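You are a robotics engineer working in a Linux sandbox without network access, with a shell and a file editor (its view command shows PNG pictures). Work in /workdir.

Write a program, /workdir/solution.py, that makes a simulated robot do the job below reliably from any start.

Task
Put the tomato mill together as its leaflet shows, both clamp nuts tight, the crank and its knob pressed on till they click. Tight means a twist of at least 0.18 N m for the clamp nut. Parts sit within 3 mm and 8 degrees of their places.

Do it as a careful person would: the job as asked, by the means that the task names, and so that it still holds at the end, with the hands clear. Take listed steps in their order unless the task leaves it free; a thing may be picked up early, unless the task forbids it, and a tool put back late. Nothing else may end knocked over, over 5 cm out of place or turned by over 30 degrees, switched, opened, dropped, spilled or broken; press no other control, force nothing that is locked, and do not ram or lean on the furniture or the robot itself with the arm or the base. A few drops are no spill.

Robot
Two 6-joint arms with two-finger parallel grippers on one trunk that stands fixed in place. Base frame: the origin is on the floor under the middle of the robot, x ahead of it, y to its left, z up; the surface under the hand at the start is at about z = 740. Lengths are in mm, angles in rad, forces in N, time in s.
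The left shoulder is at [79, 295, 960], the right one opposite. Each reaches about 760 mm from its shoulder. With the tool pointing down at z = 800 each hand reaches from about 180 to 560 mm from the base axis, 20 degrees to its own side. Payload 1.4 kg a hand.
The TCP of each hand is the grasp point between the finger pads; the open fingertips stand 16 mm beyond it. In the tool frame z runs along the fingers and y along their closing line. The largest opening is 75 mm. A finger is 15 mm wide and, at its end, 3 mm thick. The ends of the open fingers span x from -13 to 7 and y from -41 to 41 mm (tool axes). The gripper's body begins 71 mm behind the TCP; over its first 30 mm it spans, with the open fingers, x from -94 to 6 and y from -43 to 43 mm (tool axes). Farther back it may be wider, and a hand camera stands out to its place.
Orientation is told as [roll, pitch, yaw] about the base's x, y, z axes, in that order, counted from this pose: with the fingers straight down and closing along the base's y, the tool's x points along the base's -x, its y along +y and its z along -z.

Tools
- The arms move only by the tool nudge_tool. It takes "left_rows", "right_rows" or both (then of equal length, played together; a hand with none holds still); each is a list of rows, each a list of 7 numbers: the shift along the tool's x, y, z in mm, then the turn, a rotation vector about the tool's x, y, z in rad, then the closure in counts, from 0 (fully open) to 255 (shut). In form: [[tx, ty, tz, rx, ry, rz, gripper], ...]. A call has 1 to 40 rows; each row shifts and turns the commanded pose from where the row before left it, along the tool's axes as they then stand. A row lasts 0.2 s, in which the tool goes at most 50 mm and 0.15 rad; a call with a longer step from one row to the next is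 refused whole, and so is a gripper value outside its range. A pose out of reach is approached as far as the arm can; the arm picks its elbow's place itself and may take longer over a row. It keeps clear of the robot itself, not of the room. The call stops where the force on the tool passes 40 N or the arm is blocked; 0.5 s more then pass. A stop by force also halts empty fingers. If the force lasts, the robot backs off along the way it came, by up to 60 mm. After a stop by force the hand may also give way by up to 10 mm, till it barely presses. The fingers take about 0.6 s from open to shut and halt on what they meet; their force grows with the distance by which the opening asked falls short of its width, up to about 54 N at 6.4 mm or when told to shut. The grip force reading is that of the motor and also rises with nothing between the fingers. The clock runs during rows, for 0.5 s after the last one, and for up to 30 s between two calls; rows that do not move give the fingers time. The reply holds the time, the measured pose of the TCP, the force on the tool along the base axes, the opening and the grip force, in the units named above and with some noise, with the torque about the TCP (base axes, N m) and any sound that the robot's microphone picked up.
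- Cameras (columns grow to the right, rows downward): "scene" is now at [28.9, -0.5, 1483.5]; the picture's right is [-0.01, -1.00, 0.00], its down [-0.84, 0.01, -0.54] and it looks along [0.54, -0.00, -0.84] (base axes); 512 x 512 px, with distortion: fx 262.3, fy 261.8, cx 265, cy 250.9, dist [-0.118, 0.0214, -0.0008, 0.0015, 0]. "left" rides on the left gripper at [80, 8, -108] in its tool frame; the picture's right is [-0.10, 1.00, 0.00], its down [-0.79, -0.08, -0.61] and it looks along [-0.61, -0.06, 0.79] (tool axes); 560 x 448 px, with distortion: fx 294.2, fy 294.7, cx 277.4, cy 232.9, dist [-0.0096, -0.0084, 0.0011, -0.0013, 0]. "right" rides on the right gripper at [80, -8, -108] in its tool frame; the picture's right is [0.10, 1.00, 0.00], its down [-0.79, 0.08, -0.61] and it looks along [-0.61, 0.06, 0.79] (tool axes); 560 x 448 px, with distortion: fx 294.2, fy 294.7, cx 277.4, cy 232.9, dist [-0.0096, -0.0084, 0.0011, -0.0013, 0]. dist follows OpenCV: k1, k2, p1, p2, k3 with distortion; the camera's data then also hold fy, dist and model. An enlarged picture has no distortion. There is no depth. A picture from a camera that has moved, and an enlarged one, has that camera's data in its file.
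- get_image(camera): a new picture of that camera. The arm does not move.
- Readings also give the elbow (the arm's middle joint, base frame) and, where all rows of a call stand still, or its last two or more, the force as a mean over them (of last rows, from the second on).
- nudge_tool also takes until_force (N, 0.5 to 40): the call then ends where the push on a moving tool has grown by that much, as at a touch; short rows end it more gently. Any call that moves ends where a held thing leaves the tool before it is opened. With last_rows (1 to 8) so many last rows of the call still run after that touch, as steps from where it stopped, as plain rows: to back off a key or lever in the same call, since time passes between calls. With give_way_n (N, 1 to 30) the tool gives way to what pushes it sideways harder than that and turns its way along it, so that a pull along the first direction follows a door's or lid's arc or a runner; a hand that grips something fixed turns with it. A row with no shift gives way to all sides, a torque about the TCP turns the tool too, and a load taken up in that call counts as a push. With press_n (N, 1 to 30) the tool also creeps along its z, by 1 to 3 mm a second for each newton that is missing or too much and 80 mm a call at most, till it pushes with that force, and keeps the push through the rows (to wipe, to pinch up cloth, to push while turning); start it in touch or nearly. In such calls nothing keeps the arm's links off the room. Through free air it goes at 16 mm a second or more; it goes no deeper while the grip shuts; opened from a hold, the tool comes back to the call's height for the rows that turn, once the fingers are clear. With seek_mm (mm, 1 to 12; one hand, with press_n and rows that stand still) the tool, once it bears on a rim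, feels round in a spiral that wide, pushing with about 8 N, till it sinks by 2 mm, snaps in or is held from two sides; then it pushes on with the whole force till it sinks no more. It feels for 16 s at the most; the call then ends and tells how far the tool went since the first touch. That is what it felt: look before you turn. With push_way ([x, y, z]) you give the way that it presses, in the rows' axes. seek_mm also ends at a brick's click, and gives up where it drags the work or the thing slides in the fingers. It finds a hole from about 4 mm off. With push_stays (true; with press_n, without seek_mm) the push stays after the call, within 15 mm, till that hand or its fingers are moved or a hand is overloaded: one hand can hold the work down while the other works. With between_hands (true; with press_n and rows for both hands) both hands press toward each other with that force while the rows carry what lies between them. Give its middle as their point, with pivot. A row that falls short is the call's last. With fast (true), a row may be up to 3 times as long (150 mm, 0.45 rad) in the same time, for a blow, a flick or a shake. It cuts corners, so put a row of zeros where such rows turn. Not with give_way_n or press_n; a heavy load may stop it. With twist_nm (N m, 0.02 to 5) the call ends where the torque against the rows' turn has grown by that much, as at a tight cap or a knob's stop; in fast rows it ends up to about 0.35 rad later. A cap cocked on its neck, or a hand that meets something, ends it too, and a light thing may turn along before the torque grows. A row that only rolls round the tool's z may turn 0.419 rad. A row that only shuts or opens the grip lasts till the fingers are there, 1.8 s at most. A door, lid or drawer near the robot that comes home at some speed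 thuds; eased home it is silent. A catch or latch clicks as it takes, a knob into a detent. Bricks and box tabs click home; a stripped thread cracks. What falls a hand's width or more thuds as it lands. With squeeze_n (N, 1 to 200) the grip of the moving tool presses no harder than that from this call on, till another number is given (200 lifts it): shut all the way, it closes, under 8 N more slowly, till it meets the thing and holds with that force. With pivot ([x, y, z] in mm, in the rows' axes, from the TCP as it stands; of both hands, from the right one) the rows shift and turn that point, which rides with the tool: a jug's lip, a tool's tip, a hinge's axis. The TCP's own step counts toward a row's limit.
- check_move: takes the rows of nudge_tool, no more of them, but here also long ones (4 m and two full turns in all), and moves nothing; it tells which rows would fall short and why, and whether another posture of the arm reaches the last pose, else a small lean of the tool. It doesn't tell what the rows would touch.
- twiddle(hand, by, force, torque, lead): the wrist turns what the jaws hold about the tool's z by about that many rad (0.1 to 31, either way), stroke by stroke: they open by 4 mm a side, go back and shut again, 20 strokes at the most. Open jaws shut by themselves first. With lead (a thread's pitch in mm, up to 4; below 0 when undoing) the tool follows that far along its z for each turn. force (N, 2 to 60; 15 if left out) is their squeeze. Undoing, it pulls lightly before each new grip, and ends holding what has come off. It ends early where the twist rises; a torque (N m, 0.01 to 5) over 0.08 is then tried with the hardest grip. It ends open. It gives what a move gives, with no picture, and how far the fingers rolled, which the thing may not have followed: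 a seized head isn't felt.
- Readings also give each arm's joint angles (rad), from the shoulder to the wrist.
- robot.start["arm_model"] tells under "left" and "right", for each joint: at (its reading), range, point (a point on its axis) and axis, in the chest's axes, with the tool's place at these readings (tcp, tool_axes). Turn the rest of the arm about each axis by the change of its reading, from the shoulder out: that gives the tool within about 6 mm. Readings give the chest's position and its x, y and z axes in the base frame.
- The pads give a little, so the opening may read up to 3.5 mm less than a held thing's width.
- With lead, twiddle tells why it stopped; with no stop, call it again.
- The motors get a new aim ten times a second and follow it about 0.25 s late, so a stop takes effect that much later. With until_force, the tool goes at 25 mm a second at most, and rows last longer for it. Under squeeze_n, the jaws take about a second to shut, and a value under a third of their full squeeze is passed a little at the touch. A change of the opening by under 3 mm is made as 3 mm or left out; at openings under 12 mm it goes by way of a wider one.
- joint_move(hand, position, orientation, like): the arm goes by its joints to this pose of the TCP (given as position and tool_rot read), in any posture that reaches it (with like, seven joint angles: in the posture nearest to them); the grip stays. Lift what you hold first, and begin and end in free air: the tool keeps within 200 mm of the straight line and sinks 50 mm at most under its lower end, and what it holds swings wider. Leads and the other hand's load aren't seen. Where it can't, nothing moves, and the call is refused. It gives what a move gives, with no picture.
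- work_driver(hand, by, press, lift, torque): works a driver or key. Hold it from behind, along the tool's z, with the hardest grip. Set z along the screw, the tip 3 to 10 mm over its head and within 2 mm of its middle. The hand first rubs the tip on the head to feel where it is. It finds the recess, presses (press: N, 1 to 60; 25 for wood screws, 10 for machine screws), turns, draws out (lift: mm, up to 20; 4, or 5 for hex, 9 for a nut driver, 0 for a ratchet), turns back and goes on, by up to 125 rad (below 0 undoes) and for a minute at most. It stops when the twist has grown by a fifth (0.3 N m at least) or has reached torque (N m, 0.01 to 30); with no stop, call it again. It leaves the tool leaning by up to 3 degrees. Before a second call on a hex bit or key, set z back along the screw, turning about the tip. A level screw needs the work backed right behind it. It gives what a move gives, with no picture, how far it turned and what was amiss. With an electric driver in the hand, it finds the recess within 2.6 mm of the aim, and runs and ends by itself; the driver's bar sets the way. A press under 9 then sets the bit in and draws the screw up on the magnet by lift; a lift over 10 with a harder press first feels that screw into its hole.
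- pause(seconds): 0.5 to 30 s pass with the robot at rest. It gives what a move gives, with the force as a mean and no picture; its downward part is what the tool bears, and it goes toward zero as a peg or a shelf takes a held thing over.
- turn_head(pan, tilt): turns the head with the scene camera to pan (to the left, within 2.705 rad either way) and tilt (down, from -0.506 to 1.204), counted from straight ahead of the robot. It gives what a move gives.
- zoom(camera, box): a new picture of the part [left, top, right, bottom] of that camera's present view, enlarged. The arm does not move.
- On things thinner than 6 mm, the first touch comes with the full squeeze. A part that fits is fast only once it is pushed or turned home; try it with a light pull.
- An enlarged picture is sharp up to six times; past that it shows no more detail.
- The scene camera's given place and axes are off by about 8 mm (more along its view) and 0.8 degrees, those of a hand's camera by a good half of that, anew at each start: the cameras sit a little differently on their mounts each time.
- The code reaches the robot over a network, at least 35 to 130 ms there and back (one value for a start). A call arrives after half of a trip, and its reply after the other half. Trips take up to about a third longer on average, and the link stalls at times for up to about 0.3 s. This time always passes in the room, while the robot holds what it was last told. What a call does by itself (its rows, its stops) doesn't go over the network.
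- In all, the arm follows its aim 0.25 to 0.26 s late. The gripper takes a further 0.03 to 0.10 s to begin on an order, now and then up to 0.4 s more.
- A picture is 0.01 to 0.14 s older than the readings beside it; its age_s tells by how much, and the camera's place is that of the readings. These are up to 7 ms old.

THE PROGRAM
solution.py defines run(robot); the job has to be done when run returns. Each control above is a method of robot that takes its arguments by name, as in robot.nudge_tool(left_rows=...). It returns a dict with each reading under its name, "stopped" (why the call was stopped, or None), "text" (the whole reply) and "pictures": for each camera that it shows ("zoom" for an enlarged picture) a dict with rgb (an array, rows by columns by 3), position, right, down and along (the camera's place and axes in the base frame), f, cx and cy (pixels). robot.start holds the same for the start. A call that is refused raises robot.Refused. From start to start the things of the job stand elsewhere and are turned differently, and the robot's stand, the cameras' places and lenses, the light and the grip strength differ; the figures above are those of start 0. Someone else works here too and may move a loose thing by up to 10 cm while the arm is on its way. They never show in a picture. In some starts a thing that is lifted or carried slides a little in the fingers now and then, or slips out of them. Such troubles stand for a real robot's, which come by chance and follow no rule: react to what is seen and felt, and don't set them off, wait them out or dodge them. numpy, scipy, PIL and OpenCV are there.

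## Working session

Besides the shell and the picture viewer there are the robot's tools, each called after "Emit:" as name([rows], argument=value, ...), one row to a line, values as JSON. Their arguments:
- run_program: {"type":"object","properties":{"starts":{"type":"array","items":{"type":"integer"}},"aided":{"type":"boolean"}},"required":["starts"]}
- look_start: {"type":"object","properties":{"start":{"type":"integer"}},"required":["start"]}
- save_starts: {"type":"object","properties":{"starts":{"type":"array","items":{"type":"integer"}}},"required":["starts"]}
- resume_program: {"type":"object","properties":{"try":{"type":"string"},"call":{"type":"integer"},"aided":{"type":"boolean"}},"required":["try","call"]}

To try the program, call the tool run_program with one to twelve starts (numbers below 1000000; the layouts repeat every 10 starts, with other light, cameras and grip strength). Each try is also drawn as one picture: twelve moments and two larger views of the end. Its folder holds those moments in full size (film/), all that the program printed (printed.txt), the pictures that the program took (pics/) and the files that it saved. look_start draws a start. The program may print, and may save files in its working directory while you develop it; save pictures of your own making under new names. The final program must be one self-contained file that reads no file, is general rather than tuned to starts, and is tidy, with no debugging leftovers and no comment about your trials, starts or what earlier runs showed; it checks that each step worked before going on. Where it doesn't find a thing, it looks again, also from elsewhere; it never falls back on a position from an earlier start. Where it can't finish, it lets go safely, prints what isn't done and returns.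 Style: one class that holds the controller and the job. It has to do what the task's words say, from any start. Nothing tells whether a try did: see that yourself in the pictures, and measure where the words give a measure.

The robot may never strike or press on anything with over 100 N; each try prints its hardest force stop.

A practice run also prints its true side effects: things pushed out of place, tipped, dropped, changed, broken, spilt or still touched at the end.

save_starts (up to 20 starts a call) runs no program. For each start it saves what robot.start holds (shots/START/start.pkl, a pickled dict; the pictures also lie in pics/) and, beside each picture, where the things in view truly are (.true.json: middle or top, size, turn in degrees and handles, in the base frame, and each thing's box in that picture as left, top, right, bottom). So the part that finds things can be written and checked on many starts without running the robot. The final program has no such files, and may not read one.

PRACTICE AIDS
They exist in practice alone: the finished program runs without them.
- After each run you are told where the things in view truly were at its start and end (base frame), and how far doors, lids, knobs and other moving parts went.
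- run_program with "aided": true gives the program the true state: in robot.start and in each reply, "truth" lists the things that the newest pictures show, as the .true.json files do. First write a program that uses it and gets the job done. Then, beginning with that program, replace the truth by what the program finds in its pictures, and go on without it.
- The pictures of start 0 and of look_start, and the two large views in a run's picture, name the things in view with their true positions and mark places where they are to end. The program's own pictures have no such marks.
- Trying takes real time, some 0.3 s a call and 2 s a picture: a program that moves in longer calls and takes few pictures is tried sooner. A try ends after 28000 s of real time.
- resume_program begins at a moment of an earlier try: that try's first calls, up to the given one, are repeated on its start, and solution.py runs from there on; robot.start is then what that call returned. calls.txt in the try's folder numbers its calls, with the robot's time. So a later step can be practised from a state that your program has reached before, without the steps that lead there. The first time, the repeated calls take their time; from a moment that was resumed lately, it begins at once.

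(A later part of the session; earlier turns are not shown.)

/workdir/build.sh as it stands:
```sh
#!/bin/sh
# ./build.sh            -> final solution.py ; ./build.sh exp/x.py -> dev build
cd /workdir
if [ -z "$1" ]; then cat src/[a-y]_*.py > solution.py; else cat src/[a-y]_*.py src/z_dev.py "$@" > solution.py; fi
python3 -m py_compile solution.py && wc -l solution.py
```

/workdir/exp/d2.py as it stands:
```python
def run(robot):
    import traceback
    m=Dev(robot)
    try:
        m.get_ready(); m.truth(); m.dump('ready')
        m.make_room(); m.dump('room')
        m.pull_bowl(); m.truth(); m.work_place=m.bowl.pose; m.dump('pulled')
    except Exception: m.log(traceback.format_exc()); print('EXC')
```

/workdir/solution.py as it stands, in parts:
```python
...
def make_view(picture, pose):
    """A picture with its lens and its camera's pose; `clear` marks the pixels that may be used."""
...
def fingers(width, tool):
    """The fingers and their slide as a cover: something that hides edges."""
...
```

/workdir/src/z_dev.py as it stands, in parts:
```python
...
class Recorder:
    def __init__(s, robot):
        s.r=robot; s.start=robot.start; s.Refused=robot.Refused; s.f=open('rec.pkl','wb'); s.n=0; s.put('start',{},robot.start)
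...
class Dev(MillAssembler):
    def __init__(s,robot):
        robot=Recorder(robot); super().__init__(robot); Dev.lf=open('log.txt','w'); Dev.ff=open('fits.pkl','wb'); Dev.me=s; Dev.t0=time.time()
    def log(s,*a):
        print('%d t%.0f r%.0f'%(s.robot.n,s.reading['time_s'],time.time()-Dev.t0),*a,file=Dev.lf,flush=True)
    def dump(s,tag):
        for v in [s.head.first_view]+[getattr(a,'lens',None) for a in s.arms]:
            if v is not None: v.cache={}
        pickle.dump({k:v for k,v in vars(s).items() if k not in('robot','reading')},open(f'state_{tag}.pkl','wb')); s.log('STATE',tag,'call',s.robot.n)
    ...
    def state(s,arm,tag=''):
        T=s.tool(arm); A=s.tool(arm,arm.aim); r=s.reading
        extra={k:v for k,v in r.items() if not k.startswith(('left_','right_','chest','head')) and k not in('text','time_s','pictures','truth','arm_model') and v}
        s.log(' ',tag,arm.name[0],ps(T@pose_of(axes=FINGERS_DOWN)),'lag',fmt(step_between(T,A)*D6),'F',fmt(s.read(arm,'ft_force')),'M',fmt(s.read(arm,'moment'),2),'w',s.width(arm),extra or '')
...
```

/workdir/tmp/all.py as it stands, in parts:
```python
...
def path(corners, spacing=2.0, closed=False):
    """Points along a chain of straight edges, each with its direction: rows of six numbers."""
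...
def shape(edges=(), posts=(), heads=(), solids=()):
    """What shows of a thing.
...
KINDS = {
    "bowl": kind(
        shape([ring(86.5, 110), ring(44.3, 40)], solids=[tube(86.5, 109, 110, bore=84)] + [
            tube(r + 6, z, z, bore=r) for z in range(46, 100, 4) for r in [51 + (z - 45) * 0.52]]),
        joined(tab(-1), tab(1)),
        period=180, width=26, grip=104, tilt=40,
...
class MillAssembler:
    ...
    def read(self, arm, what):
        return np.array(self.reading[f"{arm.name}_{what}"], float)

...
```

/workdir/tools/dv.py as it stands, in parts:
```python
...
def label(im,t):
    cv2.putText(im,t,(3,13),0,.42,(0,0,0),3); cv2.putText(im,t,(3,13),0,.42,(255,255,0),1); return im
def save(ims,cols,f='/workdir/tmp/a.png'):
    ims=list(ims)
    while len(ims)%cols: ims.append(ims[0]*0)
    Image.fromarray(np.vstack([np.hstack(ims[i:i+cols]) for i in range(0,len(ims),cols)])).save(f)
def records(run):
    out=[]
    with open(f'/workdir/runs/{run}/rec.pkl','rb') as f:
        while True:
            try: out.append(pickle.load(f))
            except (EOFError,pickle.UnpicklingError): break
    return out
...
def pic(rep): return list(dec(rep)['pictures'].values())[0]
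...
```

Emit:
run_program(starts=[21,24], aided=true)

```text
start 21: the program ran to its end; ended at 102 s after 44 calls; force stops 0; side effects: none; picture: runs/010_start21/film.png
truly, at the start (base frame, mm): tomato mill bowl middle [565.0, -22.0, 805.0], turned -88.0 degrees; sieve disc middle [353.0, -139.0, 751.0], turned 116.0 degrees; mill paddle middle [538.0, -247.0, 789.0], turned 84.0 degrees; bridge bar middle [568.0, -345.0, 754.0], turned 7.0 degrees; bearing bush middle [405.0, -15.0, 748.0], turned -21.0 degrees; clamp nut middle [656.0, 172.0, 747.0], turned 141.0 degrees; clamp nut middle [446.0, 154.0, 747.0], turned -166.0 degrees; mill crank middle [354.0, 222.0, 753.0], turned 169.0 degrees; crank knob middle [360.0, 104.0, 760.0], turned 58.0 degrees; mozzarella slice middle [457.0, 278.0, 754.0], turned -90.0 degrees; mozzarella slice middle [460.0, 342.0, 754.0], turned 90.0 degrees; sausage slice middle [523.0, 278.0, 754.0], turned -53.0 degrees; tomato half middle [526.0, 342.0, 756.0], turned 127.0 degrees; prep board middle [557.0, 310.0, 744.0], turned -90.0 degrees; sausage slice middle [589.0, 278.0, 754.0], turned -16.0 degrees; tomato half middle [592.0, 342.0, 756.0], turned 164.0 degrees
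truly, at the end (base frame, mm): tomato mill bowl middle [565.0, -22.0, 805.0], turned -88.0 degrees; sieve disc middle [353.0, -139.0, 751.0], turned 116.0 degrees; mill paddle middle [538.0, -247.0, 789.0], turned 84.0 degrees; bridge bar middle [568.0, -345.0, 754.0], turned 7.0 degrees; bearing bush middle [405.0, -15.0, 748.0], turned -21.0 degrees; clamp nut middle [656.0, 172.0, 747.0], turned 141.0 degrees; clamp nut middle [446.0, 154.0, 747.0], turned -166.0 degrees; mill crank middle [354.0, 222.0, 753.0], turned 169.0 degrees; crank knob middle [360.0, 104.0, 760.0], turned 58.0 degrees; mozzarella slice middle [460.0, 342.0, 754.0], turned 90.0 degrees; mozzarella slice middle [457.0, 278.0, 754.0], turned -90.0 degrees; tomato half middle [526.0, 342.0, 756.0], turned 127.0 degrees; sausage slice middle [523.0, 278.0, 754.0], turned -53.0 degrees; pizza base middle [557.0, 565.0, 761.0], turned -90.0 degrees; wooden rest middle [568.0, -345.0, 746.0], turned 7.0 degrees; round board middle [557.0, 565.0, 746.0], turned 90.0 degrees
EXC

start 24: the program ran to its end; ended at 98 s after 44 calls; force stops 0; side effects: none; picture: runs/010_start24/film.png
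truly, at the start (base frame, mm): tomato mill bowl middle [513.0, 34.0, 805.0], turned -88.0 degrees; sieve disc middle [336.0, -205.0, 751.0], turned 138.0 degrees; mill paddle middle [559.0, -204.0, 789.0], turned 93.0 degrees; bridge bar middle [625.0, -309.0, 754.0], turned 11.0 degrees; bearing bush middle [362.0, 132.0, 748.0], turned 27.0 degrees; clamp nut middle [261.0, 102.0, 747.0], turned 179.0 degrees; clamp nut middle [329.0, -12.0, 747.0], turned 25.0 degrees; mill crank middle [530.0, 234.0, 753.0], turned 95.0 degrees; crank knob middle [424.0, 242.0, 760.0], turned 149.0 degrees; mozzarella slice middle [457.0, 328.0, 754.0], turned -90.0 degrees; mozzarella slice middle [460.0, 392.0, 754.0], turned 90.0 degrees; tomato half middle [526.0, 392.0, 756.0], turned 127.0 degrees; prep board middle [557.0, 360.0, 744.0], turned -90.0 degrees
truly, at the end (base frame, mm): tomato mill bowl middle [513.0, 34.0, 805.0], turned -88.0 degrees; sieve disc middle [336.0, -205.0, 751.0], turned 138.0 degrees; mill paddle middle [559.0, -204.0, 789.0], turned 93.0 degrees; bridge bar middle [625.0, -309.0, 754.0], turned 11.0 degrees; bearing bush middle [362.0, 132.0, 748.0], turned 27.0 degrees; clamp nut middle [261.0, 102.0, 747.0], turned 179.0 degrees; clamp nut middle [329.0, -12.0, 747.0], turned 25.0 degrees; mill crank middle [530.0, 234.0, 753.0], turned 95.0 degrees; crank knob middle [424.0, 242.0, 760.0], turned 149.0 degrees; mozzarella slice middle [460.0, 392.0, 754.0], turned 90.0 degrees; mozzarella slice middle [457.0, 328.0, 754.0], turned -90.0 degrees; tomato half middle [526.0, 392.0, 756.0], turned 127.0 degrees; sausage slice middle [523.0, 328.0, 754.0], turned -53.0 degrees; prep board middle [557.0, 360.0, 744.0], turned -90.0 degrees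; tomato half middle [592.0, 392.0, 756.0], turned 164.0 degrees; pizza base middle [557.0, 615.0, 761.0], turned -90.0 degrees
EXC
```

```bash
cd /workdir && cut -c1-420 runs/010_start21/log.txt; tail -12 runs/010_start24/log.txt | cut -c1-400
```

```text
2 t3 r3   mv7 l [249.7 449.8 999.2] y29.8 l0.3 lag [0.3 0.2 0.8 -0.2 -0.3 0.2] F [0.1 0.0 0.1] M [0.01 0.03 0.05] w 75.0 {"left joints allow a turn about the tool's z of": [1.92, -2.269]}
3 t7 r6   mv14 r [251.1 -449.3 1000.1] y-30.1 l0.3 lag [-1.1 -0.7 -0.1 0.1 -0.2 0.1] F [0.2 -0.8 -0.4] M [0.00 -0.01 -0.01] w 75.0 {"right joints allow a turn about the tool's z of": [2.269, -1.92]}
10 t7 r35 SURVEY bowl [573.0 -72.7 740.0] y1.4 l0.0; disc [357.6 -138.3 740.0] y-0.0 l0.0; paddle [540.8 -246.1 740.0] y78.8 l0.0; bar [574.0 -344.9 752.0] y6.6 l0.0; bush [410.6 -14.9 740.0] y-0.0 l0.0; nut 1 [450.4 153.2 740.0] y0.0 l0.0; nut 2 [661.0 171.1 740.0] y0.0 l0.0; crank [387.0 216.6 740.0] y169.2 l0.0; knob [364.9 104.6 740.0] y0.0 l0.0;
11 t28 r51   mv10 l [330.6 230.8 941.2] y-19.8 l0.4 lag [-0.6 -0.8 -1.2 0.2 0.3 -0.2] F [0.0 0.4 0.5] M [0.00 -0.01 0.00] w 75.0 {"left joints allow a turn about the tool's z of": [2.094, -2.269]}
13 t31 r56   mv14 l [329.9 131.8 940.0] y-99.4 l4.9 lag [0.1 -1.8 -0.0 -0.1 -0.1 -0.6] F [1.6 0.2 0.4] M [0.02 0.01 -0.03] w 75.0 {"left joints allow a turn about the tool's z of": [0.873, -3.316]}
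15 t34 r62   mv11 l [378.7 69.2 935.1] y-40.5 l0.2 lag [1.3 0.8 -0.1 0.1 0.2 0.5] F [-0.3 1.2 -0.5] M [-0.01 0.01 -0.02] w 75.0 {"left joints allow a turn about the tool's z of": [1.92, -2.094]}
17 t38 r68   mv13 l [358.7 59.0 938.9] y29.4 l4.8 lag [1.3 1.0 1.1 -0.0 -0.2 0.6] F [0.2 -1.1 0.8] M [-0.03 0.01 -0.04] w 75.0 {"left joints allow a turn about the tool's z of": [3.316, -0.873]}
19 t41 r73   mv14 l [379.8 129.1 944.3] y-44.6 l29.5 lag [0.2 0.9 0.7 -0.3 -0.3 -0.4] F [-0.2 0.2 0.5] M [-0.01 0.01 0.02] w 75.0 {"left joints allow a turn about the tool's z of": [1.745, -2.443]}
21 t43 r77   mv6 l [478.8 179.2 945.5] y-35.0 l15.4 lag [1.2 0.8 -0.5 0.4 0.2 0.1] F [1.5 -1.0 1.0] M [-0.01 0.04 0.07] w 75.0 {"left joints allow a turn about the tool's z of": [1.745, -2.443]}
22 t43 r81   learn (50, 0.01, '[-0.00 0.01 -0.01 -0.00 -0.00 -0.00]')
22 t43 r82   learn (36, 0.04, '[-0.00 0.01 -0.14 0.01 -0.01 0.02]')
22 t43 r83   learn (49, 0.03, '[0.00 -0.04 -0.04 0.03 0.02 -0.21]')
22 t43 r84   learn (45, 0.07, '[-0.09 0.31 -0.18 0.03 0.00 -0.17]')
22 t43 r85   learn (49, 0.11, '[-0.40 -0.50 -0.06 0.14 -0.06 0.06]')
22 t43 r86   learn (39, 0.08, '[-0.40 -0.31 -0.05 0.02 0.11 -0.11]')
23 t54 r92   mv16 l [251.5 448.9 999.1] y29.5 l0.0 lag [-1.5 1.1 0.9 -0.0 -0.0 0.5] F [-1.5 -0.6 -1.4] M [0.02 -0.03 -0.03] w 75.0 {"left joints allow a turn about the tool's z of": [2.094, -2.269]}
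24 t56 r94   mv10 r [330.3 -231.5 941.4] y19.7 l0.2 lag [-0.3 1.5 -1.4 -0.1 0.1 0.3] F [-2.8 -0.3 -0.7] M [-0.04 0.04 0.01] w 75.0 {"right joints allow a turn about the tool's z of": [2.269, -2.094]}
26 t60 r98   mv14 r [329.8 -132.3 940.4] y99.7 l4.8 lag [0.2 2.3 -0.4 0.2 0.0 0.3] F [0.4 -1.0 -0.5] M [0.01 -0.03 -0.01] w 75.0 {"right joints allow a turn about the tool's z of": [3.316, -0.873]}
28 t63 r103   mv11 r [379.3 -69.4 935.8] y40.5 l0.3 lag [0.7 -0.6 -0.8 -0.3 0.1 -0.5] F [-4.1 -3.2 -2.1] M [0.01 -0.03 0.00] w 75.0 {"right joints allow a turn about the tool's z of": [2.094, -1.92]}
30 t66 r107   mv13 r [359.2 -59.0 938.2] y-29.5 l4.8 lag [0.8 -1.0 1.8 0.3 -0.4 -0.5] F [1.1 1.0 0.5] M [0.02 0.01 -0.02] w 75.0 {"right joints allow a turn about the tool's z of": [0.873, -3.316]}
32 t70 r111   mv14 r [380.3 -129.5 944.5] y44.9 l29.8 lag [-0.3 -0.5 0.5 0.1 -0.1 0.1] F [1.2 0.5 0.6] M [-0.04 0.02 -0.01] w 75.0 {"right joints allow a turn about the tool's z of": [2.443, -1.745]}
34 t72 r114   mv6 r [479.4 -178.0 946.5] y35.2 l15.4 lag [0.6 -2.0 -1.5 -0.3 0.3 -0.3] F [-1.8 0.1 -0.6] M [0.01 -0.03 0.00] w 75.0 {"right joints allow a turn about the tool's z of": [2.443, -1.745]}
35 t72 r118   learn (43, 0.03, '[0.01 -0.00 0.01 -0.00 0.00 0.00]')
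35 t72 r119   learn (45, 0.13, '[0.02 -0.02 0.06 -0.00 0.01 -0.04]')
35 t72 r120   learn (48, 0.05, '[0.03 0.05 0.01 -0.02 0.03 0.15]')
35 t72 r121   learn (47, 0.09, '[-0.12 -0.24 -0.32 -0.06 0.08 0.09]')
35 t72 r122   learn (42, 0.05, '[-0.19 0.30 -0.40 -0.12 0.06 0.02]')
35 t72 r124   learn (42, 0.08, '[-0.59 0.10 0.07 0.01 0.16 0.15]')
36 t83 r131   mv16 r [253.1 -450.2 999.4] y-29.5 l0.0 lag [-3.1 0.2 0.6 -0.0 0.0 -0.5] F [0.8 -0.3 0.0] M [0.00 -0.04 0.00] w 75.0 {"right joints allow a turn about the tool's z of": [2.269, -1.92]}
43 t83 r157 SURVEY bowl [567.1 -78.5 740.0] y1.0 l0.0; disc [350.1 -142.5 740.0] y0.0 l0.0; paddle [535.0 -252.8 740.0] y83.2 l0.0; bar [564.5 -350.8 752.0] y6.4 l0.0; bush [404.5 -18.8 740.0] y0.0 l0.0; nut 1 [657.0 166.6 740.0] y0.0 l0.0; nut 2 [445.8 150.3 740.0] y0.0 l0.0; crank [382.8 214.8 740.0] y168.6 l0.0; knob [359.7 102.1 740.0] y0.0 l0.0;
44 t83 r168 TRUTH bowl [565 -22] y-88 t0 z[740 870]; disc [353 -139] y116 t0 z[740 763]; paddle [538 -247] y84 t0 z[740 837]; bar [568 -345] y7 t0 z[752 757]; bush [405 -15] y-21 t0 z[740 757]; nut [656 172] y141 t0 z[740 755]; nut [446 154] y-166 t0 z[740 755]; crank [354 222] y169 t0 z[740 767]; knob [360 104] y58 t0 z[740 780];
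44 t83 r168 Traceback (most recent call last):
  File "solution.py", line 1336, in run
    m.get_ready(); m.truth(); m.dump('ready')
                              ~~~~~~^^^^^^^^^
  File "solution.py", line 1299, in dump
    pickle.dump({k:v for k,v in vars(s).items() if k not in('robot','reading')},open(f'state_{tag}.pkl','wb')); s.log('STATE',tag,'call',s.robot.n)
    ~~~~~~~~~~~^^^^^^^^^^^^^^^^^^^^^^^^^^^^^^^^^^^^^^^^^^^^^^^^^^^^^^^^^^^^^^^^^^^^^^^^^^^^^^^^^^^^^^^^^^^^^^^
AttributeError: Can't get local object 'tube.<locals>.<lambda>'

36 t80 r129   mv15 r [251.6 -448.9 997.8] y-29.8 l0.4 lag [-1.6 -1.1 2.2 -0.2 0.3 -0.2] F [-0.6 0.9 -0.1] M [0.03 -0.06 0.03] w 75.0 {"right joints allow a turn about the tool's z of": [2.269, -1.92]}
43 t80 r154 SURVEY bowl [523.9 -13.5 740.0] y2.4 l0.0; disc [344.6 -203.0 740.0] y0.0 l0.0; paddle [564.7 -200.3 740.0] y88.4 l0.0; bar [632.8 -306.0 752.0] y10.9 l0.0; bush [369.9 134.7 740.0] y0.0 l0.0; nut 1 [336.8 -9.5 740.0] y0.0 l0.0; nut 2 [269.0 103.9 740.0] y0.0 l0.0; crank [541.0 209.3 740.0] y96.1 l0.0; knob [432.0 244.9 740.0] y0.0 l0.0;
44 t80 r166 TRUTH bowl [513 34] y-88 t0 z[740 870]; disc [336 -205] y138 t0 z[740 763]; paddle [559 -204] y93 t0 z[740 837]; bar [625 -309] y11 t0 z[752 757]; bush [362 132] y27 t0 z[740 757]; nut [261 102] y179 t0 z[740 755]; nut [329 -12] y25 t0 z[740 755]; crank [530 234] y95 t0 z[740 767]; knob [424 242] y149 t0 z[740 780];
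44 t80 r166 Traceback (most recent call last):
  File "solution.py", line 1336, in run
    m.get_ready(); m.truth(); m.dump('ready')
                              ~~~~~~^^^^^^^^^
  File "solution.py", line 1299, in dump
    pickle.dump({k:v for k,v in vars(s).items() if k not in('robot','reading')},open(f'state_{tag}.pkl','wb')); s.log('STATE',tag,'call',s.robot.n)
    ~~~~~~~~~~~^^^^^^^^^^^^^^^^^^^^^^^^^^^^^^^^^^^^^^^^^^^^^^^^^^^^^^^^^^^^^^^^^^^^^^^^^^^^^^^^^^^^^^^^^^^^^^^
AttributeError: Can't get local object 'tube.<locals>.<lambda>'
```

```bash
cd /workdir && python3 - <<'E'
s=open('src/z_dev.py').read()
s=s.replace("""        pickle.dump({k:v for k,v in vars(s).items() if k not in('robot','reading')},open(f'state_{tag}.pkl','wb')); s.log('STATE',tag,'call',s.robot.n)
    def load(s,run,tag): vars(s).update(pickle.load(open(f'/workdir/runs/{run}/state_{tag}.pkl','rb')))
""","""        for t in s.things.values(): t.part=None
        v=s.head.first_view; keep=v.rgb; v.rgb=keep.astype(np.float16)
        pickle.dump({k:v for k,v in vars(s).items() if k not in('robot',)},open(f'state_{tag}.pkl','wb')); s.log('STATE',tag,'call',s.robot.n); v.rgb=keep
        for t in s.things.values(): t.part=KINDS[t.kind]
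    @classmethod
    def load(c,robot,run,tag):
        s=c.__new__(c); s.attach(robot); vars(s).update(pickle.load(open(f'/workdir/runs/{run}/state_{tag}.pkl','rb')))
        for t in s.things.values(): t.part=KINDS[t.kind]
        s.head.first_view.rgb=s.head.first_view.rgb.astype(np.float32); return s
""")
s=s.replace("""        robot=Recorder(robot); super().__init__(robot); Dev.lf""","""        s.attach(robot); super().__init__(s.robot)
    def attach(s,robot):
        s.robot=Recorder(robot); Dev.lf""")
s=s.replace("('left_','right_','chest','head')","('left','right','chest','head')")
open('src/z_dev.py','w').write(s)
E
cat > tools/fits.py <<'E'
# tools/fits.py run [first last] [size] : overlays of logged fits
import sys; sys.path.insert(0,'/workdir/tools')
from dv import *
def fits(run):
    out=[]
    with open(f'/workdir/runs/{run}/fits.pkl','rb') as f:
        while True:
            try: out.append(pickle.load(f))
            except (EOFError,pickle.UnpicklingError): break
    return out
def overlay(rgb,P,size,crop=True,margin=30):
    H,W=rgb.shape[:2]
    A=np.vstack(P) if P else np.zeros((0,2)); A=A[(A>0).all(1)&(A<[W,H]).all(1)]
    if not len(A) or not crop: lo,hi=np.zeros(2),np.array([W,H],float)
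    else: lo,hi=np.maximum(A.min(0)-margin,0),np.minimum(A.max(0)+margin,[W,H])
    k=size/(hi-lo).max(); o=(lo+hi)/2-size/2/k
    im=cv2.warpAffine(rgb,np.array([[k,0,-o[0]*k],[0,k,-o[1]*k]]),(size,size),flags=cv2.INTER_CUBIC if k>1 else cv2.INTER_LINEAR)
    for p,col in zip(P,[(0,255,0),(0,120,255),(255,255,0),(255,0,255),(0,255,255)]*5):
        for u in (p-o)*k:
            if np.abs(u).max()<1e4: cv2.circle(im,(int(u[0]*16),int(u[1]*16)),10,col,-1,cv2.LINE_AA,4)
    return im
if __name__=='__main__':
    run=sys.argv[1]; R=records(run); F=fits(run); opt=dict(a.split('=') for a in sys.argv[2:] if '=' in a); sel=[a for a in sys.argv[2:] if '=' not in a]
    calls=[]
    for a in sel:
        if '-' in a: lo,hi=map(int,a.split('-')); calls+=[c for c in range(lo,min(hi+1,len(R))) if R[c][2]['pictures']]
        else: calls.append(int(a))
    if not sel: calls=sorted({f['call'] for f in F})
    size=int(opt.get('s',330)); ims=[]
    for c in calls:
        fs=[f for f in F if f['call']==c]
        ims.append(label(overlay(pic(R[c][2])['rgb'],[f['px'] for f in fs] if opt.get('o','1')=='1' else [],size,opt.get('crop','1')=='1'),f"{c} "+' '.join('%s %.2f'%(f['name'],f['share']) for f in fs)))
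    save(ims,min(len(ims),int(opt.get('c',4))))
E
./build.sh exp/d2.py
```

```text
1348 solution.py
```

Emit:
run_program(starts=[21,24], aided=true)

```text
start 21: the program ran to its end; ended at 100 s after 44 calls; force stops 0; side effects: none; picture: runs/011_start21/film.png
truly, at the start (base frame, mm): tomato mill bowl middle [565.0, -22.0, 805.0], turned -88.0 degrees; sieve disc middle [353.0, -139.0, 751.0], turned 116.0 degrees; mill paddle middle [538.0, -247.0, 789.0], turned 84.0 degrees; bridge bar middle [568.0, -345.0, 754.0], turned 7.0 degrees; bearing bush middle [405.0, -15.0, 748.0], turned -21.0 degrees; clamp nut middle [656.0, 172.0, 747.0], turned 141.0 degrees; clamp nut middle [446.0, 154.0, 747.0], turned -166.0 degrees; mill crank middle [354.0, 222.0, 753.0], turned 169.0 degrees; crank knob middle [360.0, 104.0, 760.0], turned 58.0 degrees; mozzarella slice middle [457.0, 278.0, 754.0], turned -90.0 degrees; mozzarella slice middle [460.0, 342.0, 754.0], turned 90.0 degrees; sausage slice middle [523.0, 278.0, 754.0], turned -53.0 degrees; tomato half middle [526.0, 342.0, 756.0], turned 127.0 degrees; prep board middle [557.0, 310.0, 744.0], turned -90.0 degrees; sausage slice middle [589.0, 278.0, 754.0], turned -16.0 degrees; tomato half middle [592.0, 342.0, 756.0], turned 164.0 degrees
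truly, at the end (base frame, mm): tomato mill bowl middle [565.0, -22.0, 805.0], turned -88.0 degrees; sieve disc middle [353.0, -139.0, 751.0], turned 116.0 degrees; mill paddle middle [538.0, -247.0, 789.0], turned 84.0 degrees; bridge bar middle [568.0, -345.0, 754.0], turned 7.0 degrees; bearing bush middle [405.0, -15.0, 748.0], turned -21.0 degrees; clamp nut middle [656.0, 172.0, 747.0], turned 141.0 degrees; clamp nut middle [446.0, 154.0, 747.0], turned -166.0 degrees; mill crank middle [354.0, 222.0, 753.0], turned 169.0 degrees; crank knob middle [360.0, 104.0, 760.0], turned 58.0 degrees; mozzarella slice middle [460.0, 342.0, 754.0], turned 90.0 degrees; mozzarella slice middle [457.0, 278.0, 754.0], turned -90.0 degrees; tomato half middle [526.0, 342.0, 756.0], turned 127.0 degrees; sausage slice middle [523.0, 278.0, 754.0], turned -53.0 degrees; pizza base middle [557.0, 565.0, 761.0], turned -90.0 degrees; wooden rest middle [568.0, -345.0, 746.0], turned 7.0 degrees; round board middle [557.0, 565.0, 746.0], turned 90.0 degrees
EXC

start 24: the program ran to its end; ended at 98 s after 44 calls; force stops 0; side effects: none; picture: runs/011_start24/film.png
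truly, at the start (base frame, mm): tomato mill bowl middle [513.0, 34.0, 805.0], turned -88.0 degrees; sieve disc middle [336.0, -205.0, 751.0], turned 138.0 degrees; mill paddle middle [559.0, -204.0, 789.0], turned 93.0 degrees; bridge bar middle [625.0, -309.0, 754.0], turned 11.0 degrees; bearing bush middle [362.0, 132.0, 748.0], turned 27.0 degrees; clamp nut middle [261.0, 102.0, 747.0], turned 179.0 degrees; clamp nut middle [329.0, -12.0, 747.0], turned 25.0 degrees; mill crank middle [530.0, 234.0, 753.0], turned 95.0 degrees; crank knob middle [424.0, 242.0, 760.0], turned 149.0 degrees; mozzarella slice middle [457.0, 328.0, 754.0], turned -90.0 degrees; mozzarella slice middle [460.0, 392.0, 754.0], turned 90.0 degrees; tomato half middle [526.0, 392.0, 756.0], turned 127.0 degrees; prep board middle [557.0, 360.0, 744.0], turned -90.0 degrees
truly, at the end (base frame, mm): tomato mill bowl middle [513.0, 34.0, 805.0], turned -88.0 degrees; sieve disc middle [336.0, -205.0, 751.0], turned 138.0 degrees; mill paddle middle [559.0, -204.0, 789.0], turned 93.0 degrees; bridge bar middle [625.0, -309.0, 754.0], turned 11.0 degrees; bearing bush middle [362.0, 132.0, 748.0], turned 27.0 degrees; clamp nut middle [261.0, 102.0, 747.0], turned 179.0 degrees; clamp nut middle [329.0, -12.0, 747.0], turned 25.0 degrees; mill crank middle [530.0, 234.0, 753.0], turned 95.0 degrees; crank knob middle [424.0, 242.0, 760.0], turned 149.0 degrees; mozzarella slice middle [460.0, 392.0, 754.0], turned 90.0 degrees; mozzarella slice middle [457.0, 328.0, 754.0], turned -90.0 degrees; tomato half middle [526.0, 392.0, 756.0], turned 127.0 degrees; sausage slice middle [523.0, 328.0, 754.0], turned -53.0 degrees; prep board middle [557.0, 360.0, 744.0], turned -90.0 degrees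; pizza base middle [557.0, 615.0, 761.0], turned -90.0 degrees; tomato half middle [592.0, 392.0, 756.0], turned 164.0 degrees
EXC
```

```bash
cd /workdir; tail -9 runs/011_start24/log.txt | cut -c1-300
```

```text
44 t80 r176 Traceback (most recent call last):
  File "solution.py", line 1345, in run
    m.get_ready(); m.truth(); m.dump('ready')
                              ~~~~~~^^^^^^^^^
  File "solution.py", line 1303, in dump
    pickle.dump({k:v for k,v in vars(s).items() if k not in('robot',)},open(f'state_{tag}.pkl','wb')); s.log('STATE',tag,'call',s.robot.n); v.rgb=keep
    ~~~~~~~~~~~^^^^^^^^^^^^^^^^^^^^^^^^^^^^^^^^^^^^^^^^^^^^^^^^^^^^^^^^^^^^^^^^^^^^^^^^^^^^^^^^^^^^^^
AttributeError: Can't get local object 'slab.<locals>.<lambda>'
```

```bash
cd /workdir && python3 - <<'E'
s=open('src/z_dev.py').read()
s=s.replace("""pickle.dump({k:v for k,v in vars(s).items() if k not in('robot',)},open(f'state_{tag}.pkl','wb'));""","""f=open(f'state_{tag}.pkl','wb'); NoFn(f).dump({k:v for k,v in vars(s).items() if k not in('robot',)}); f.close();""")
s=s.replace("D6=","""class NoFn(pickle.Pickler):
    def reducer_override(s,o): return (int,()) if getattr(o,'__name__','')=='<lambda>' else NotImplemented
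D6=""",1)
open('src/z_dev.py','w').write(s)
E
./build.sh exp/d2.py && cd tmp && python3 - <<'E'
import pickle,sys
from types import SimpleNamespace
exec(open('../solution.py').read())
st=pickle.load(open('/workdir/shots/0/start.pkl','rb'))
m=Dev(SimpleNamespace(start=st,Refused=Exception))
m.head.first_view=make_view(st['pictures']['scene'],np.eye(4)); m.arms[0].lens=make_view(st['pictures']['left'],np.eye(4)); m.arms[0].lens.fingers=[fingers(20,np.eye(4))]
m.dump('x'); print(pickle.load(open('state_x.pkl','rb')).keys())
E
```

```text
1350 solution.py
dict_keys(['reading', 'head', 'sightings', 'things', 'bowl', 'blocks', 'arms'])
```

Emit:
run_program(starts=[21,24], aided=true)

```text
start 21: the program ran to its end; ended at 229 s after 125 calls; force stops 0; side effects: none; picture: runs/012_start21/film.png
truly, at the start (base frame, mm): tomato mill bowl middle [565.0, -22.0, 805.0], turned -88.0 degrees; sieve disc middle [353.0, -139.0, 751.0], turned 116.0 degrees; mill paddle middle [538.0, -247.0, 789.0], turned 84.0 degrees; bridge bar middle [568.0, -345.0, 754.0], turned 7.0 degrees; bearing bush middle [405.0, -15.0, 748.0], turned -21.0 degrees; clamp nut middle [656.0, 172.0, 747.0], turned 141.0 degrees; clamp nut middle [446.0, 154.0, 747.0], turned -166.0 degrees; mill crank middle [354.0, 222.0, 753.0], turned 169.0 degrees; crank knob middle [360.0, 104.0, 760.0], turned 58.0 degrees; mozzarella slice middle [457.0, 278.0, 754.0], turned -90.0 degrees; mozzarella slice middle [460.0, 342.0, 754.0], turned 90.0 degrees; sausage slice middle [523.0, 278.0, 754.0], turned -53.0 degrees; tomato half middle [526.0, 342.0, 756.0], turned 127.0 degrees; prep board middle [557.0, 310.0, 744.0], turned -90.0 degrees; sausage slice middle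 [589.0, 278.0, 754.0], turned -16.0 degrees; tomato half middle [592.0, 342.0, 756.0], turned 164.0 degrees
truly, at the end (base frame, mm): tomato mill bowl middle [452.0, 16.0, 805.0], turned -177.0 degrees; sieve disc middle [364.0, -257.0, 751.0], turned 136.0 degrees; mill paddle middle [538.0, -247.0, 789.0], turned 84.0 degrees; bridge bar middle [568.0, -345.0, 754.0], turned 7.0 degrees; bearing bush middle [282.0, -159.0, 748.0], turned -31.0 degrees; clamp nut middle [446.0, 154.0, 747.0], turned -166.0 degrees; mill crank middle [354.0, 222.0, 753.0], turned 169.0 degrees; crank knob middle [261.0, 139.0, 760.0], turned 27.0 degrees; mozzarella slice middle [457.0, 278.0, 754.0], turned -90.0 degrees; sausage slice middle [523.0, 278.0, 754.0], turned -53.0 degrees; mozzarella slice middle [460.0, 342.0, 754.0], turned 90.0 degrees; sausage slice middle [589.0, 278.0, 754.0], turned -16.0 degrees; prep board middle [557.0, 310.0, 744.0], turned -90.0 degrees; tomato half middle [526.0, 342.0, 756.0], turned 127.0 degrees; tomato half middle [592.0, 342.0, 756.0], turned 164.0 degrees; tomato half middle [658.0, 342.0, 756.0], turned -159.0 degrees

start 24: the program ran to its end; ended at 168 s after 98 calls; force stops 0; side effects: none; picture: runs/012_start24/film.png
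truly, at the start (base frame, mm): tomato mill bowl middle [513.0, 34.0, 805.0], turned -88.0 degrees; sieve disc middle [336.0, -205.0, 751.0], turned 138.0 degrees; mill paddle middle [559.0, -204.0, 789.0], turned 93.0 degrees; bridge bar middle [625.0, -309.0, 754.0], turned 11.0 degrees; bearing bush middle [362.0, 132.0, 748.0], turned 27.0 degrees; clamp nut middle [261.0, 102.0, 747.0], turned 179.0 degrees; clamp nut middle [329.0, -12.0, 747.0], turned 25.0 degrees; mill crank middle [530.0, 234.0, 753.0], turned 95.0 degrees; crank knob middle [424.0, 242.0, 760.0], turned 149.0 degrees; mozzarella slice middle [457.0, 328.0, 754.0], turned -90.0 degrees; mozzarella slice middle [460.0, 392.0, 754.0], turned 90.0 degrees; tomato half middle [526.0, 392.0, 756.0], turned 127.0 degrees; prep board middle [557.0, 360.0, 744.0], turned -90.0 degrees
truly, at the end (base frame, mm): tomato mill bowl middle [443.0, 3.0, 805.0], turned -178.0 degrees; sieve disc middle [336.0, -205.0, 751.0], turned 138.0 degrees; mill paddle middle [559.0, -204.0, 789.0], turned 93.0 degrees; bridge bar middle [625.0, -309.0, 754.0], turned 11.0 degrees; bearing bush middle [310.0, 178.0, 748.0], turned 37.0 degrees; clamp nut middle [261.0, 102.0, 747.0], turned 179.0 degrees; clamp nut middle [391.0, -323.0, 747.0], turned -56.0 degrees; mill crank middle [530.0, 234.0, 753.0], turned 95.0 degrees; crank knob middle [424.0, 242.0, 760.0], turned 149.0 degrees; mozzarella slice middle [457.0, 328.0, 754.0], turned -90.0 degrees; sausage slice middle [523.0, 328.0, 754.0], turned -53.0 degrees; mozzarella slice middle [460.0, 392.0, 754.0], turned 90.0 degrees; prep board middle [557.0, 360.0, 744.0], turned -90.0 degrees; tomato half middle [526.0, 392.0, 756.0], turned 127.0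 degrees; leaflet middle [805.0, -21.0, 873.0], turned -96.0 degrees
```

```bash
cd /workdir; awk '$1>=44' runs/012_start21/log.txt | sed 's/ M \[[^]]*\]//' | cut -c1-190; python3 tools/fits.py 012_start21 s=380
```

```text
44 t81 r145 TRUTH bowl [565 -22] y-88 t0 z[740 870]; disc [353 -139] y116 t0 z[740 763]; paddle [538 -247] y84 t0 z[740 837]; bar [568 -345] y7 t0 z[752 757]; bush [405 -15] y-21 t0 z[740 75
44 t81 r145 STATE ready call 44
44 t81 r147 PICK disc right [349.2 -141.7 740.0] y0.0 l0.0 tool [349.2 -141.7 765.0] y-10.0 l0.0 goal [360.0 -260.0 740.0] y20.0 l0.0 cost 1.4
45 t101 r148   grip r [251.8 -449.5 999.1] y-29.9 l0.2 lag [-1.8 -0.5 0.9 -0.2 0.1 -0.1] F [1.0 -0.5 0.2] w 33.9 
46 t105 r151   mv15 r [351.6 -141.9 821.6] y-10.0 l0.2 lag [-2.4 0.2 -2.6 -0.1 0.2 0.0] F [0.4 -0.8 -0.3] w 33.9 
47 t105 r153   learn (48, 0.09, '[0.63 -0.74 0.27 -0.05 -0.09 -0.11]')
47 t105 r153   fit disc [348.4 -140.4 740.0] y0.0 l0.0 share 0.90 n161
48 t107 r155   mv4 r [348.5 -140.5 785.5] y-10.1 l0.3 lag [-2.4 0.4 -3.1 -0.1 0.5 0.1] F [-1.1 0.0 0.9] w 33.9 
49 t108 r156   mv3 r [348.3 -140.2 766.1] y-10.1 l0.0 lag [-2.2 0.2 -2.7 -0.1 0.5 0.2] F [1.7 -0.5 -0.4] w 33.9 
50 t109 r156   mv1 r [347.8 -140.8 764.2] y-10.1 l0.1 lag [-1.6 0.6 -1.8 -0.1 0.4 0.3] F [0.9 0.4 0.4] w 33.9 
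51 t110 r157   mv1 r [347.2 -140.5 764.1] y-10.1 l0.3 lag [-0.4 0.7 -1.0 0.1 0.2 0.3] F [-2.2 -1.2 0.8] w 33.9 
52 t110 r158   mv1 r [348.5 -140.3 764.9] y-9.8 l0.1 lag [-0.6 0.6 -0.9 0.1 0.2 0.2] F [-0.9 -0.7 0.0] w 33.9 
53 t112 r159   grip r [348.7 -140.1 764.8] y-9.8 l0.1 lag [-0.8 0.4 -0.8 0.2 0.2 0.2] F [0.4 -0.5 0.3] w 10.6 
54 t113 r161   mv4 r [346.3 -140.8 784.3] y-9.9 l0.6 lag [1.6 1.1 4.7 0.4 -0.3 0.2] F [0.4 -0.5 -2.3] w 10.6 
55 t115 r163   mv6 r [359.4 -258.6 785.0] y9.8 l0.3 lag [0.8 -1.3 1.7 0.0 -0.3 0.4] F [1.4 0.6 -2.2] w 10.6 
56 t115 r164   fit disc [-0.0 0.2 24.9] y170.2 l179.9 share 0.85 n115
56 t115 r164   hold change [-0.20 0.17 0.17 -0.00 0.02 -0.00]
57 t116 r165   mv3 r [362.5 -259.8 771.6] y10.2 l0.5 lag [-1.8 -1.7 -1.9 -0.1 0.2 0.3] F [0.0 0.5 -0.7] w 10.6 
58 t118 r167   mv4 r [360.1 -260.5 764.8] y10.2 l0.4 lag [-1.9 -1.3 -4.8 -0.3 0.6 0.2] F [-0.9 0.8 2.4] w 10.6 
59 t118 r168   mv1 r [360.0 -260.1 765.4] y10.4 l0.4 lag [0.2 -0.5 -0.6 0.0 -0.0 -0.1] F [-0.7 -0.3 -0.5] w 10.6 
60 t120 r169   grip r [360.0 -259.9 765.4] y10.4 l0.4 lag [0.2 -0.7 -0.6 0.0 0.0 -0.1] F [1.0 0.5 -0.6] w 25.8 
61 t121 r170   mv3 r [358.4 -261.0 791.0] y10.3 l0.0 lag [1.9 -0.2 2.3 0.1 -0.4 -0.2] F [-1.0 -0.1 -1.2] w 25.8 
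61 t121 r171 PICK knob left [358.7 101.6 740.0] y0.0 l0.0 tool [358.7 101.6 775.0] y-30.0 l0.0 goal [260.0 140.0 740.0] y-30.0 l0.0 cost 0.4
62 t124 r174   mv12 r [249.7 -449.2 997.7] y-29.7 l0.4 lag [0.3 -0.8 2.3 -0.3 -0.3 -0.3] F [0.5 0.3 0.1] w 25.8 
63 t125 r177   grip l [248.5 447.2 997.9] y29.6 l0.3 lag [-1.4 0.5 0.8 -0.1 0.3 0.2] F [0.3 0.7 0.2] w 50.0 
64 t129 r182   mv17 l [358.8 103.1 837.1] y-30.0 l0.2 lag [-0.1 -1.5 -1.1 0.1 0.1 -0.0] F [-0.3 0.0 0.9] w 50.0 
65 t129 r184   learn (34, 0.04, '[0.51 0.51 0.10 -0.05 -0.03 0.10]')
65 t129 r184   fit knob [357.6 101.1 740.0] y-0.0 l0.0 share 0.43 n81
66 t134 r188   mv17 l [252.2 449.0 998.3] y29.8 l0.1 lag [-2.2 1.0 1.7 0.0 -0.1 0.2] F [1.1 0.2 -0.3] w 50.0 
73 t134 r211 SURVEY bowl [562.9 -77.4 740.0] y1.0 l0.0; disc [359.3 -258.9 740.0] y0.0 l0.0; paddle [532.5 -250.8 740.0] y83.1 l0.0; bar [561.8 -348.2 752.0] y6.4 l0.0; bush [403.0 -18.2 740
73 t134 r212 PICK knob left [358.4 101.9 740.0] y0.0 l0.0 tool [358.4 101.9 775.0] y-30.0 l0.0 goal [260.0 140.0 740.0] y-30.0 l0.0 cost 0.4
74 t151 r224   grip l [252.0 449.2 998.3] y29.8 l0.1 lag [-2.0 0.8 1.7 0.0 -0.1 0.2] F [-0.5 0.2 0.3] w 50.0 
75 t155 r229   mv17 l [358.5 103.4 836.4] y-29.9 l0.2 lag [-0.0 -1.6 -0.4 -0.1 -0.1 -0.1] F [-0.6 0.3 0.5] w 50.0 
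76 t155 r231   learn (34, 0.04, '[0.28 0.38 0.21 -0.07 -0.04 0.06]')
76 t155 r232   fit knob [357.6 101.4 740.0] y-0.0 l0.0 share 0.49 n81
77 t157 r233   mv3 l [358.7 100.0 803.8] y-30.2 l0.4 lag [-1.1 -0.2 -2.2 0.1 0.2 0.1] F [0.9 0.0 0.0] w 50.0 
78 t158 r235   mv4 l [357.2 101.5 776.2] y-30.0 l0.1 lag [-0.7 -0.3 -1.9 0.1 0.2 0.1] F [-0.7 0.3 -0.3] w 50.0 
79 t159 r235   mv1 l [357.0 101.7 774.8] y-30.0 l0.3 lag [-0.2 -0.6 -1.5 -0.1 -0.1 0.2] F [-2.1 0.7 0.5] w 50.0 
80 t161 r238   grip l [357.5 101.5 775.0] y-29.9 l0.1 lag [-0.7 -0.4 -1.8 0.0 0.1 0.0] F [0.6 -0.4 0.8] w 26.3 
81 t162 r240   mv4 l [355.4 103.0 793.9] y-29.9 l0.4 lag [1.4 -1.9 4.3 -0.2 -0.2 0.0] F [0.3 -0.8 -1.0] w 26.3 
82 t164 r243   mv7 l [259.8 140.9 795.3] y-59.3 l0.3 lag [0.1 -0.8 1.7 -0.2 -0.2 -0.6] F [-1.9 1.3 0.1] w 26.3 
83 t164 r245   fit knob [-0.9 -0.3 37.7] y150.0 l177.1 share 0.77 n93
83 t164 r245   hold change [-0.79 -0.27 2.71 0.00 2.98 0.00]
84 t166 r247   mv2 l [258.7 141.4 781.4] y-60.5 l2.9 lag [0.2 0.4 0.8 -0.2 -0.2 -0.1] F [-0.1 -1.0 0.0] w 26.3 
85 t167 r249   mv3 l [259.8 141.9 776.4] y-60.2 l3.4 lag [-0.8 1.2 -1.0 0.1 0.2 0.2] F [0.0 0.2 0.5] w 26.3 
86 t168 r250   mv1 l [259.5 141.9 776.1] y-60.3 l3.5 lag [0.3 -0.0 0.3 0.0 0.1 0.1] F [1.5 -0.8 0.1] w 26.3 
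87 t168 r251   grip l [259.4 141.9 776.1] y-60.3 l3.5 lag [0.4 -0.0 0.3 0.0 0.1 0.1] F [0.4 0.0 0.5] w 42.3 
88 t170 r253   mv4 l [258.4 142.9 809.3] y-60.3 l3.1 lag [1.8 -1.0 3.4 -0.2 -0.1 0.2] F [-0.1 -0.3 -1.1] w 42.3 
88 t170 r254 PICK bush right [403.0 -18.2 740.0] y0.0 l0.0 tool [403.0 -18.2 764.5] y50.0 l0.0 goal [280.0 -160.0 740.0] y-10.0 l0.0 cost 0.2
89 t175 r259   mv15 l [250.5 448.9 997.5] y29.5 l0.3 lag [-0.5 1.1 2.5 0.1 -0.3 0.5] F [-1.4 -1.0 -1.3] w 42.3 
90 t176 r260   grip r [249.1 -449.5 999.0] y-29.9 l0.3 lag [0.6 -0.5 1.1 -0.1 -0.3 -0.1] F [0.3 -0.6 -1.0] w 45.6 
91 t182 r266   mv24 r [403.6 -17.7 816.3] y49.9 l0.3 lag [-0.6 -0.5 -3.3 -0.2 0.2 0.1] F [-3.0 -2.3 -1.0] w 45.6 
92 t182 r269   learn (40, 0.05, '[0.25 -0.55 0.24 0.02 -0.01 -0.00]')
92 t182 r269   fit bush [402.6 -18.0 740.0] y0.0 l0.0 share 0.74 n121
93 t184 r271   mv4 r [403.0 -19.2 779.7] y49.9 l0.1 lag [-1.0 0.7 -4.0 -0.3 0.1 0.1] F [3.3 1.8 -1.7] w 45.6 
94 t185 r272   mv2 r [401.9 -18.2 765.6] y50.0 l0.3 lag [-0.3 1.0 -3.6 -0.2 -0.1 0.2] F [-1.3 -0.4 -0.1] w 45.6 
95 t186 r273   mv1 r [402.6 -17.1 763.3] y50.0 l0.1 lag [-0.3 0.1 -2.3 -0.1 -0.1 0.2] F [3.6 3.2 -0.7] w 45.6 
96 t186 r274   mv1 r [401.5 -18.0 761.7] y50.0 l0.1 lag [0.9 0.1 0.4 0.0 -0.1 0.2] F [3.4 3.2 -1.2] w 45.6 
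97 t187 r275   mv1 r [402.0 -19.7 762.0] y49.9 l0.3 lag [1.4 1.9 2.7 0.2 -0.4 0.2] F [-0.1 0.9 -0.8] w 45.6 
98 t188 r276   mv1 r [402.3 -18.0 763.9] y50.2 l0.1 lag [1.7 1.8 3.1 0.2 -0.5 0.0] F [0.6 0.1 -0.3] w 45.6 
99 t189 r276   mv1 r [402.8 -18.0 764.2] y50.1 l0.1 lag [1.5 1.9 3.3 0.2 -0.5 -0.1] F [-0.4 0.0 -0.4] w 45.6 
100 t190 r277   grip r [402.8 -17.5 764.9] y50.1 l0.2 lag [1.4 1.3 2.6 0.3 -0.3 -0.1] F [0.7 0.6 0.4] w 21.8 
101 t191 r280   mv4 r [402.9 -17.6 787.8] y50.1 l0.2 lag [1.4 1.4 4.7 0.3 -0.3 -0.1] F [-0.1 -0.3 -1.0] w 21.8 
102 t194 r286   mv13 r [280.9 -158.2 789.0] y40.4 l0.5 lag [-0.6 -1.5 -2.1 -0.2 0.3 -0.3] F [-0.2 0.0 0.2] w 21.8 
103 t194 r287   fit bush [-2.5 0.5 25.3] y-129.9 l178.4 share 0.75 n89
103 t194 r287   hold change [-3.07 0.45 0.41 -0.10 -1.63 -0.00]
104 t196 r290   mv3 r [277.0 -162.8 767.2] y39.9 l1.9 lag [1.2 -0.1 -0.9 -0.2 -0.0 -0.1] F [0.4 1.8 -0.4] w 21.8 
105 t197 r292   mv2 r [277.7 -161.9 763.7] y39.9 l2.0 lag [2.3 0.3 -2.2 -0.0 -0.4 0.1] F [-0.2 -0.5 3.1] w 21.8 
106 t198 r293   mv1 r [277.2 -161.7 764.1] y40.0 l2.1 lag [0.6 -0.2 -0.3 -0.0 -0.2 -0.1] F [0.8 0.1 0.6] w 21.8 
107 t199 r295   grip r [277.2 -161.6 764.1] y40.0 l2.1 lag [0.6 -0.3 -0.3 -0.0 -0.2 -0.1] F [0.8 0.9 0.5] w 37.9 
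108 t200 r296   mv2 r [276.7 -161.7 784.9] y40.1 l2.1 lag [1.6 -0.5 2.0 0.0 -0.3 -0.3] F [1.2 1.0 -0.6] w 37.9 
108 t200 r296 STATE room call 108
109 t204 r300   mv15 r [250.5 -450.0 997.8] y-29.8 l0.2 lag [-0.5 -0.0 2.2 -0.0 -0.2 -0.2] F [0.1 0.6 -0.3] w 37.9 
110 t204 r302   grip l [249.9 450.2 999.2] y29.8 l0.0 lag [-0.1 -0.2 1.1 -0.0 0.0 0.2] F [-0.1 0.2 0.0] w 50.3 
111 t210 r307   mv26 l [453.6 -77.5 907.4] y1.1 l29.9 lag [-1.4 -1.9 -1.3 0.1 -0.1 0.0] F [-1.1 1.0 0.0] w 50.3 
112 t210 r309   fit bowl [566.1 -80.6 740.0] y1.0 l0.0 share 0.47 n298
113 t212 r310   mv4 l [455.3 -83.6 863.6] y1.1 l30.3 lag [-1.2 -0.8 -3.8 0.5 0.2 0.0] F [2.8 -2.6 1.3] w 50.3 
114 t213 r312   mv1 l [456.2 -81.9 859.8] y1.2 l30.2 lag [-2.0 -1.4 -2.2 0.7 0.3 -0.0] F [5.1 -5.0 0.0] w 50.3 
115 t214 r312   mv1 l [454.7 -82.8 859.3] y0.7 l29.8 lag [-1.2 -1.0 -0.5 0.2 0.0 -0.0] F [-1.9 3.6 -0.3] w 50.3 
116 t215 r313   mv1 l [454.8 -83.0 859.9] y0.7 l29.8 lag [-0.6 -0.4 0.5 -0.2 -0.2 0.0] F [-2.4 3.0 -0.8] w 50.3 
117 t216 r315   mv1 l [455.2 -82.1 857.1] y1.0 l30.0 lag [-0.4 -0.8 4.4 -0.4 -0.2 -0.1] F [1.4 -1.7 0.1] w 50.3 
118 t216 r316   mv1 l [454.7 -81.9 859.9] y0.9 l30.0 lag [0.4 -1.3 5.2 -0.7 -0.2 -0.1] F [-2.6 1.8 -0.8] w 50.3 
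119 t217 r317   grip l [455.1 -81.3 860.1] y0.9 l30.0 lag [0.0 -1.9 4.9 -0.6 -0.1 -0.1] F [-1.6 5.0 -0.2] w 25.8 
120 t225 r330   mv33 l [399.3 115.1 863.1] y-88.6 l28.5 lag [0.7 -4.4 6.0 -1.5 -0.1 -1.4] F [0.5 -0.5 -3.5] w 25.8 
121 t226 r331   mv2 l [398.8 115.0 862.6] y-88.1 l28.4 lag [0.4 0.1 -1.5 -0.0 -0.3 -0.3] F [0.2 0.5 0.7] w 25.8 
122 t227 r333   grip l [399.1 115.2 861.6] y-88.5 l28.5 lag [0.2 -0.1 -0.5 0.0 -0.0 -0.1] F [0.1 -0.4 -0.3] w 49.7 
123 t228 r335   mv5 l [398.2 115.7 907.2] y-88.4 l28.3 lag [1.0 -0.6 3.9 -0.2 -0.3 -0.0] F [-0.4 -0.9 -0.7] w 49.7 
124 t228 r337   fit bowl [400.4 11.3 740.0] y-87.6 l0.0 share 0.54 n303
125 t228 r339 TRUTH bowl [452 16] y-177 t0 z[740 870]; disc [364 -257] y136 t0 z[740 763]; paddle [538 -247] y84 t0 z[740 837]; bar [568 -345] y7 t0 z[752 757]; bush [282 -159] y-31 t0 z[740
125 t228 r339 STATE pulled call 125
```

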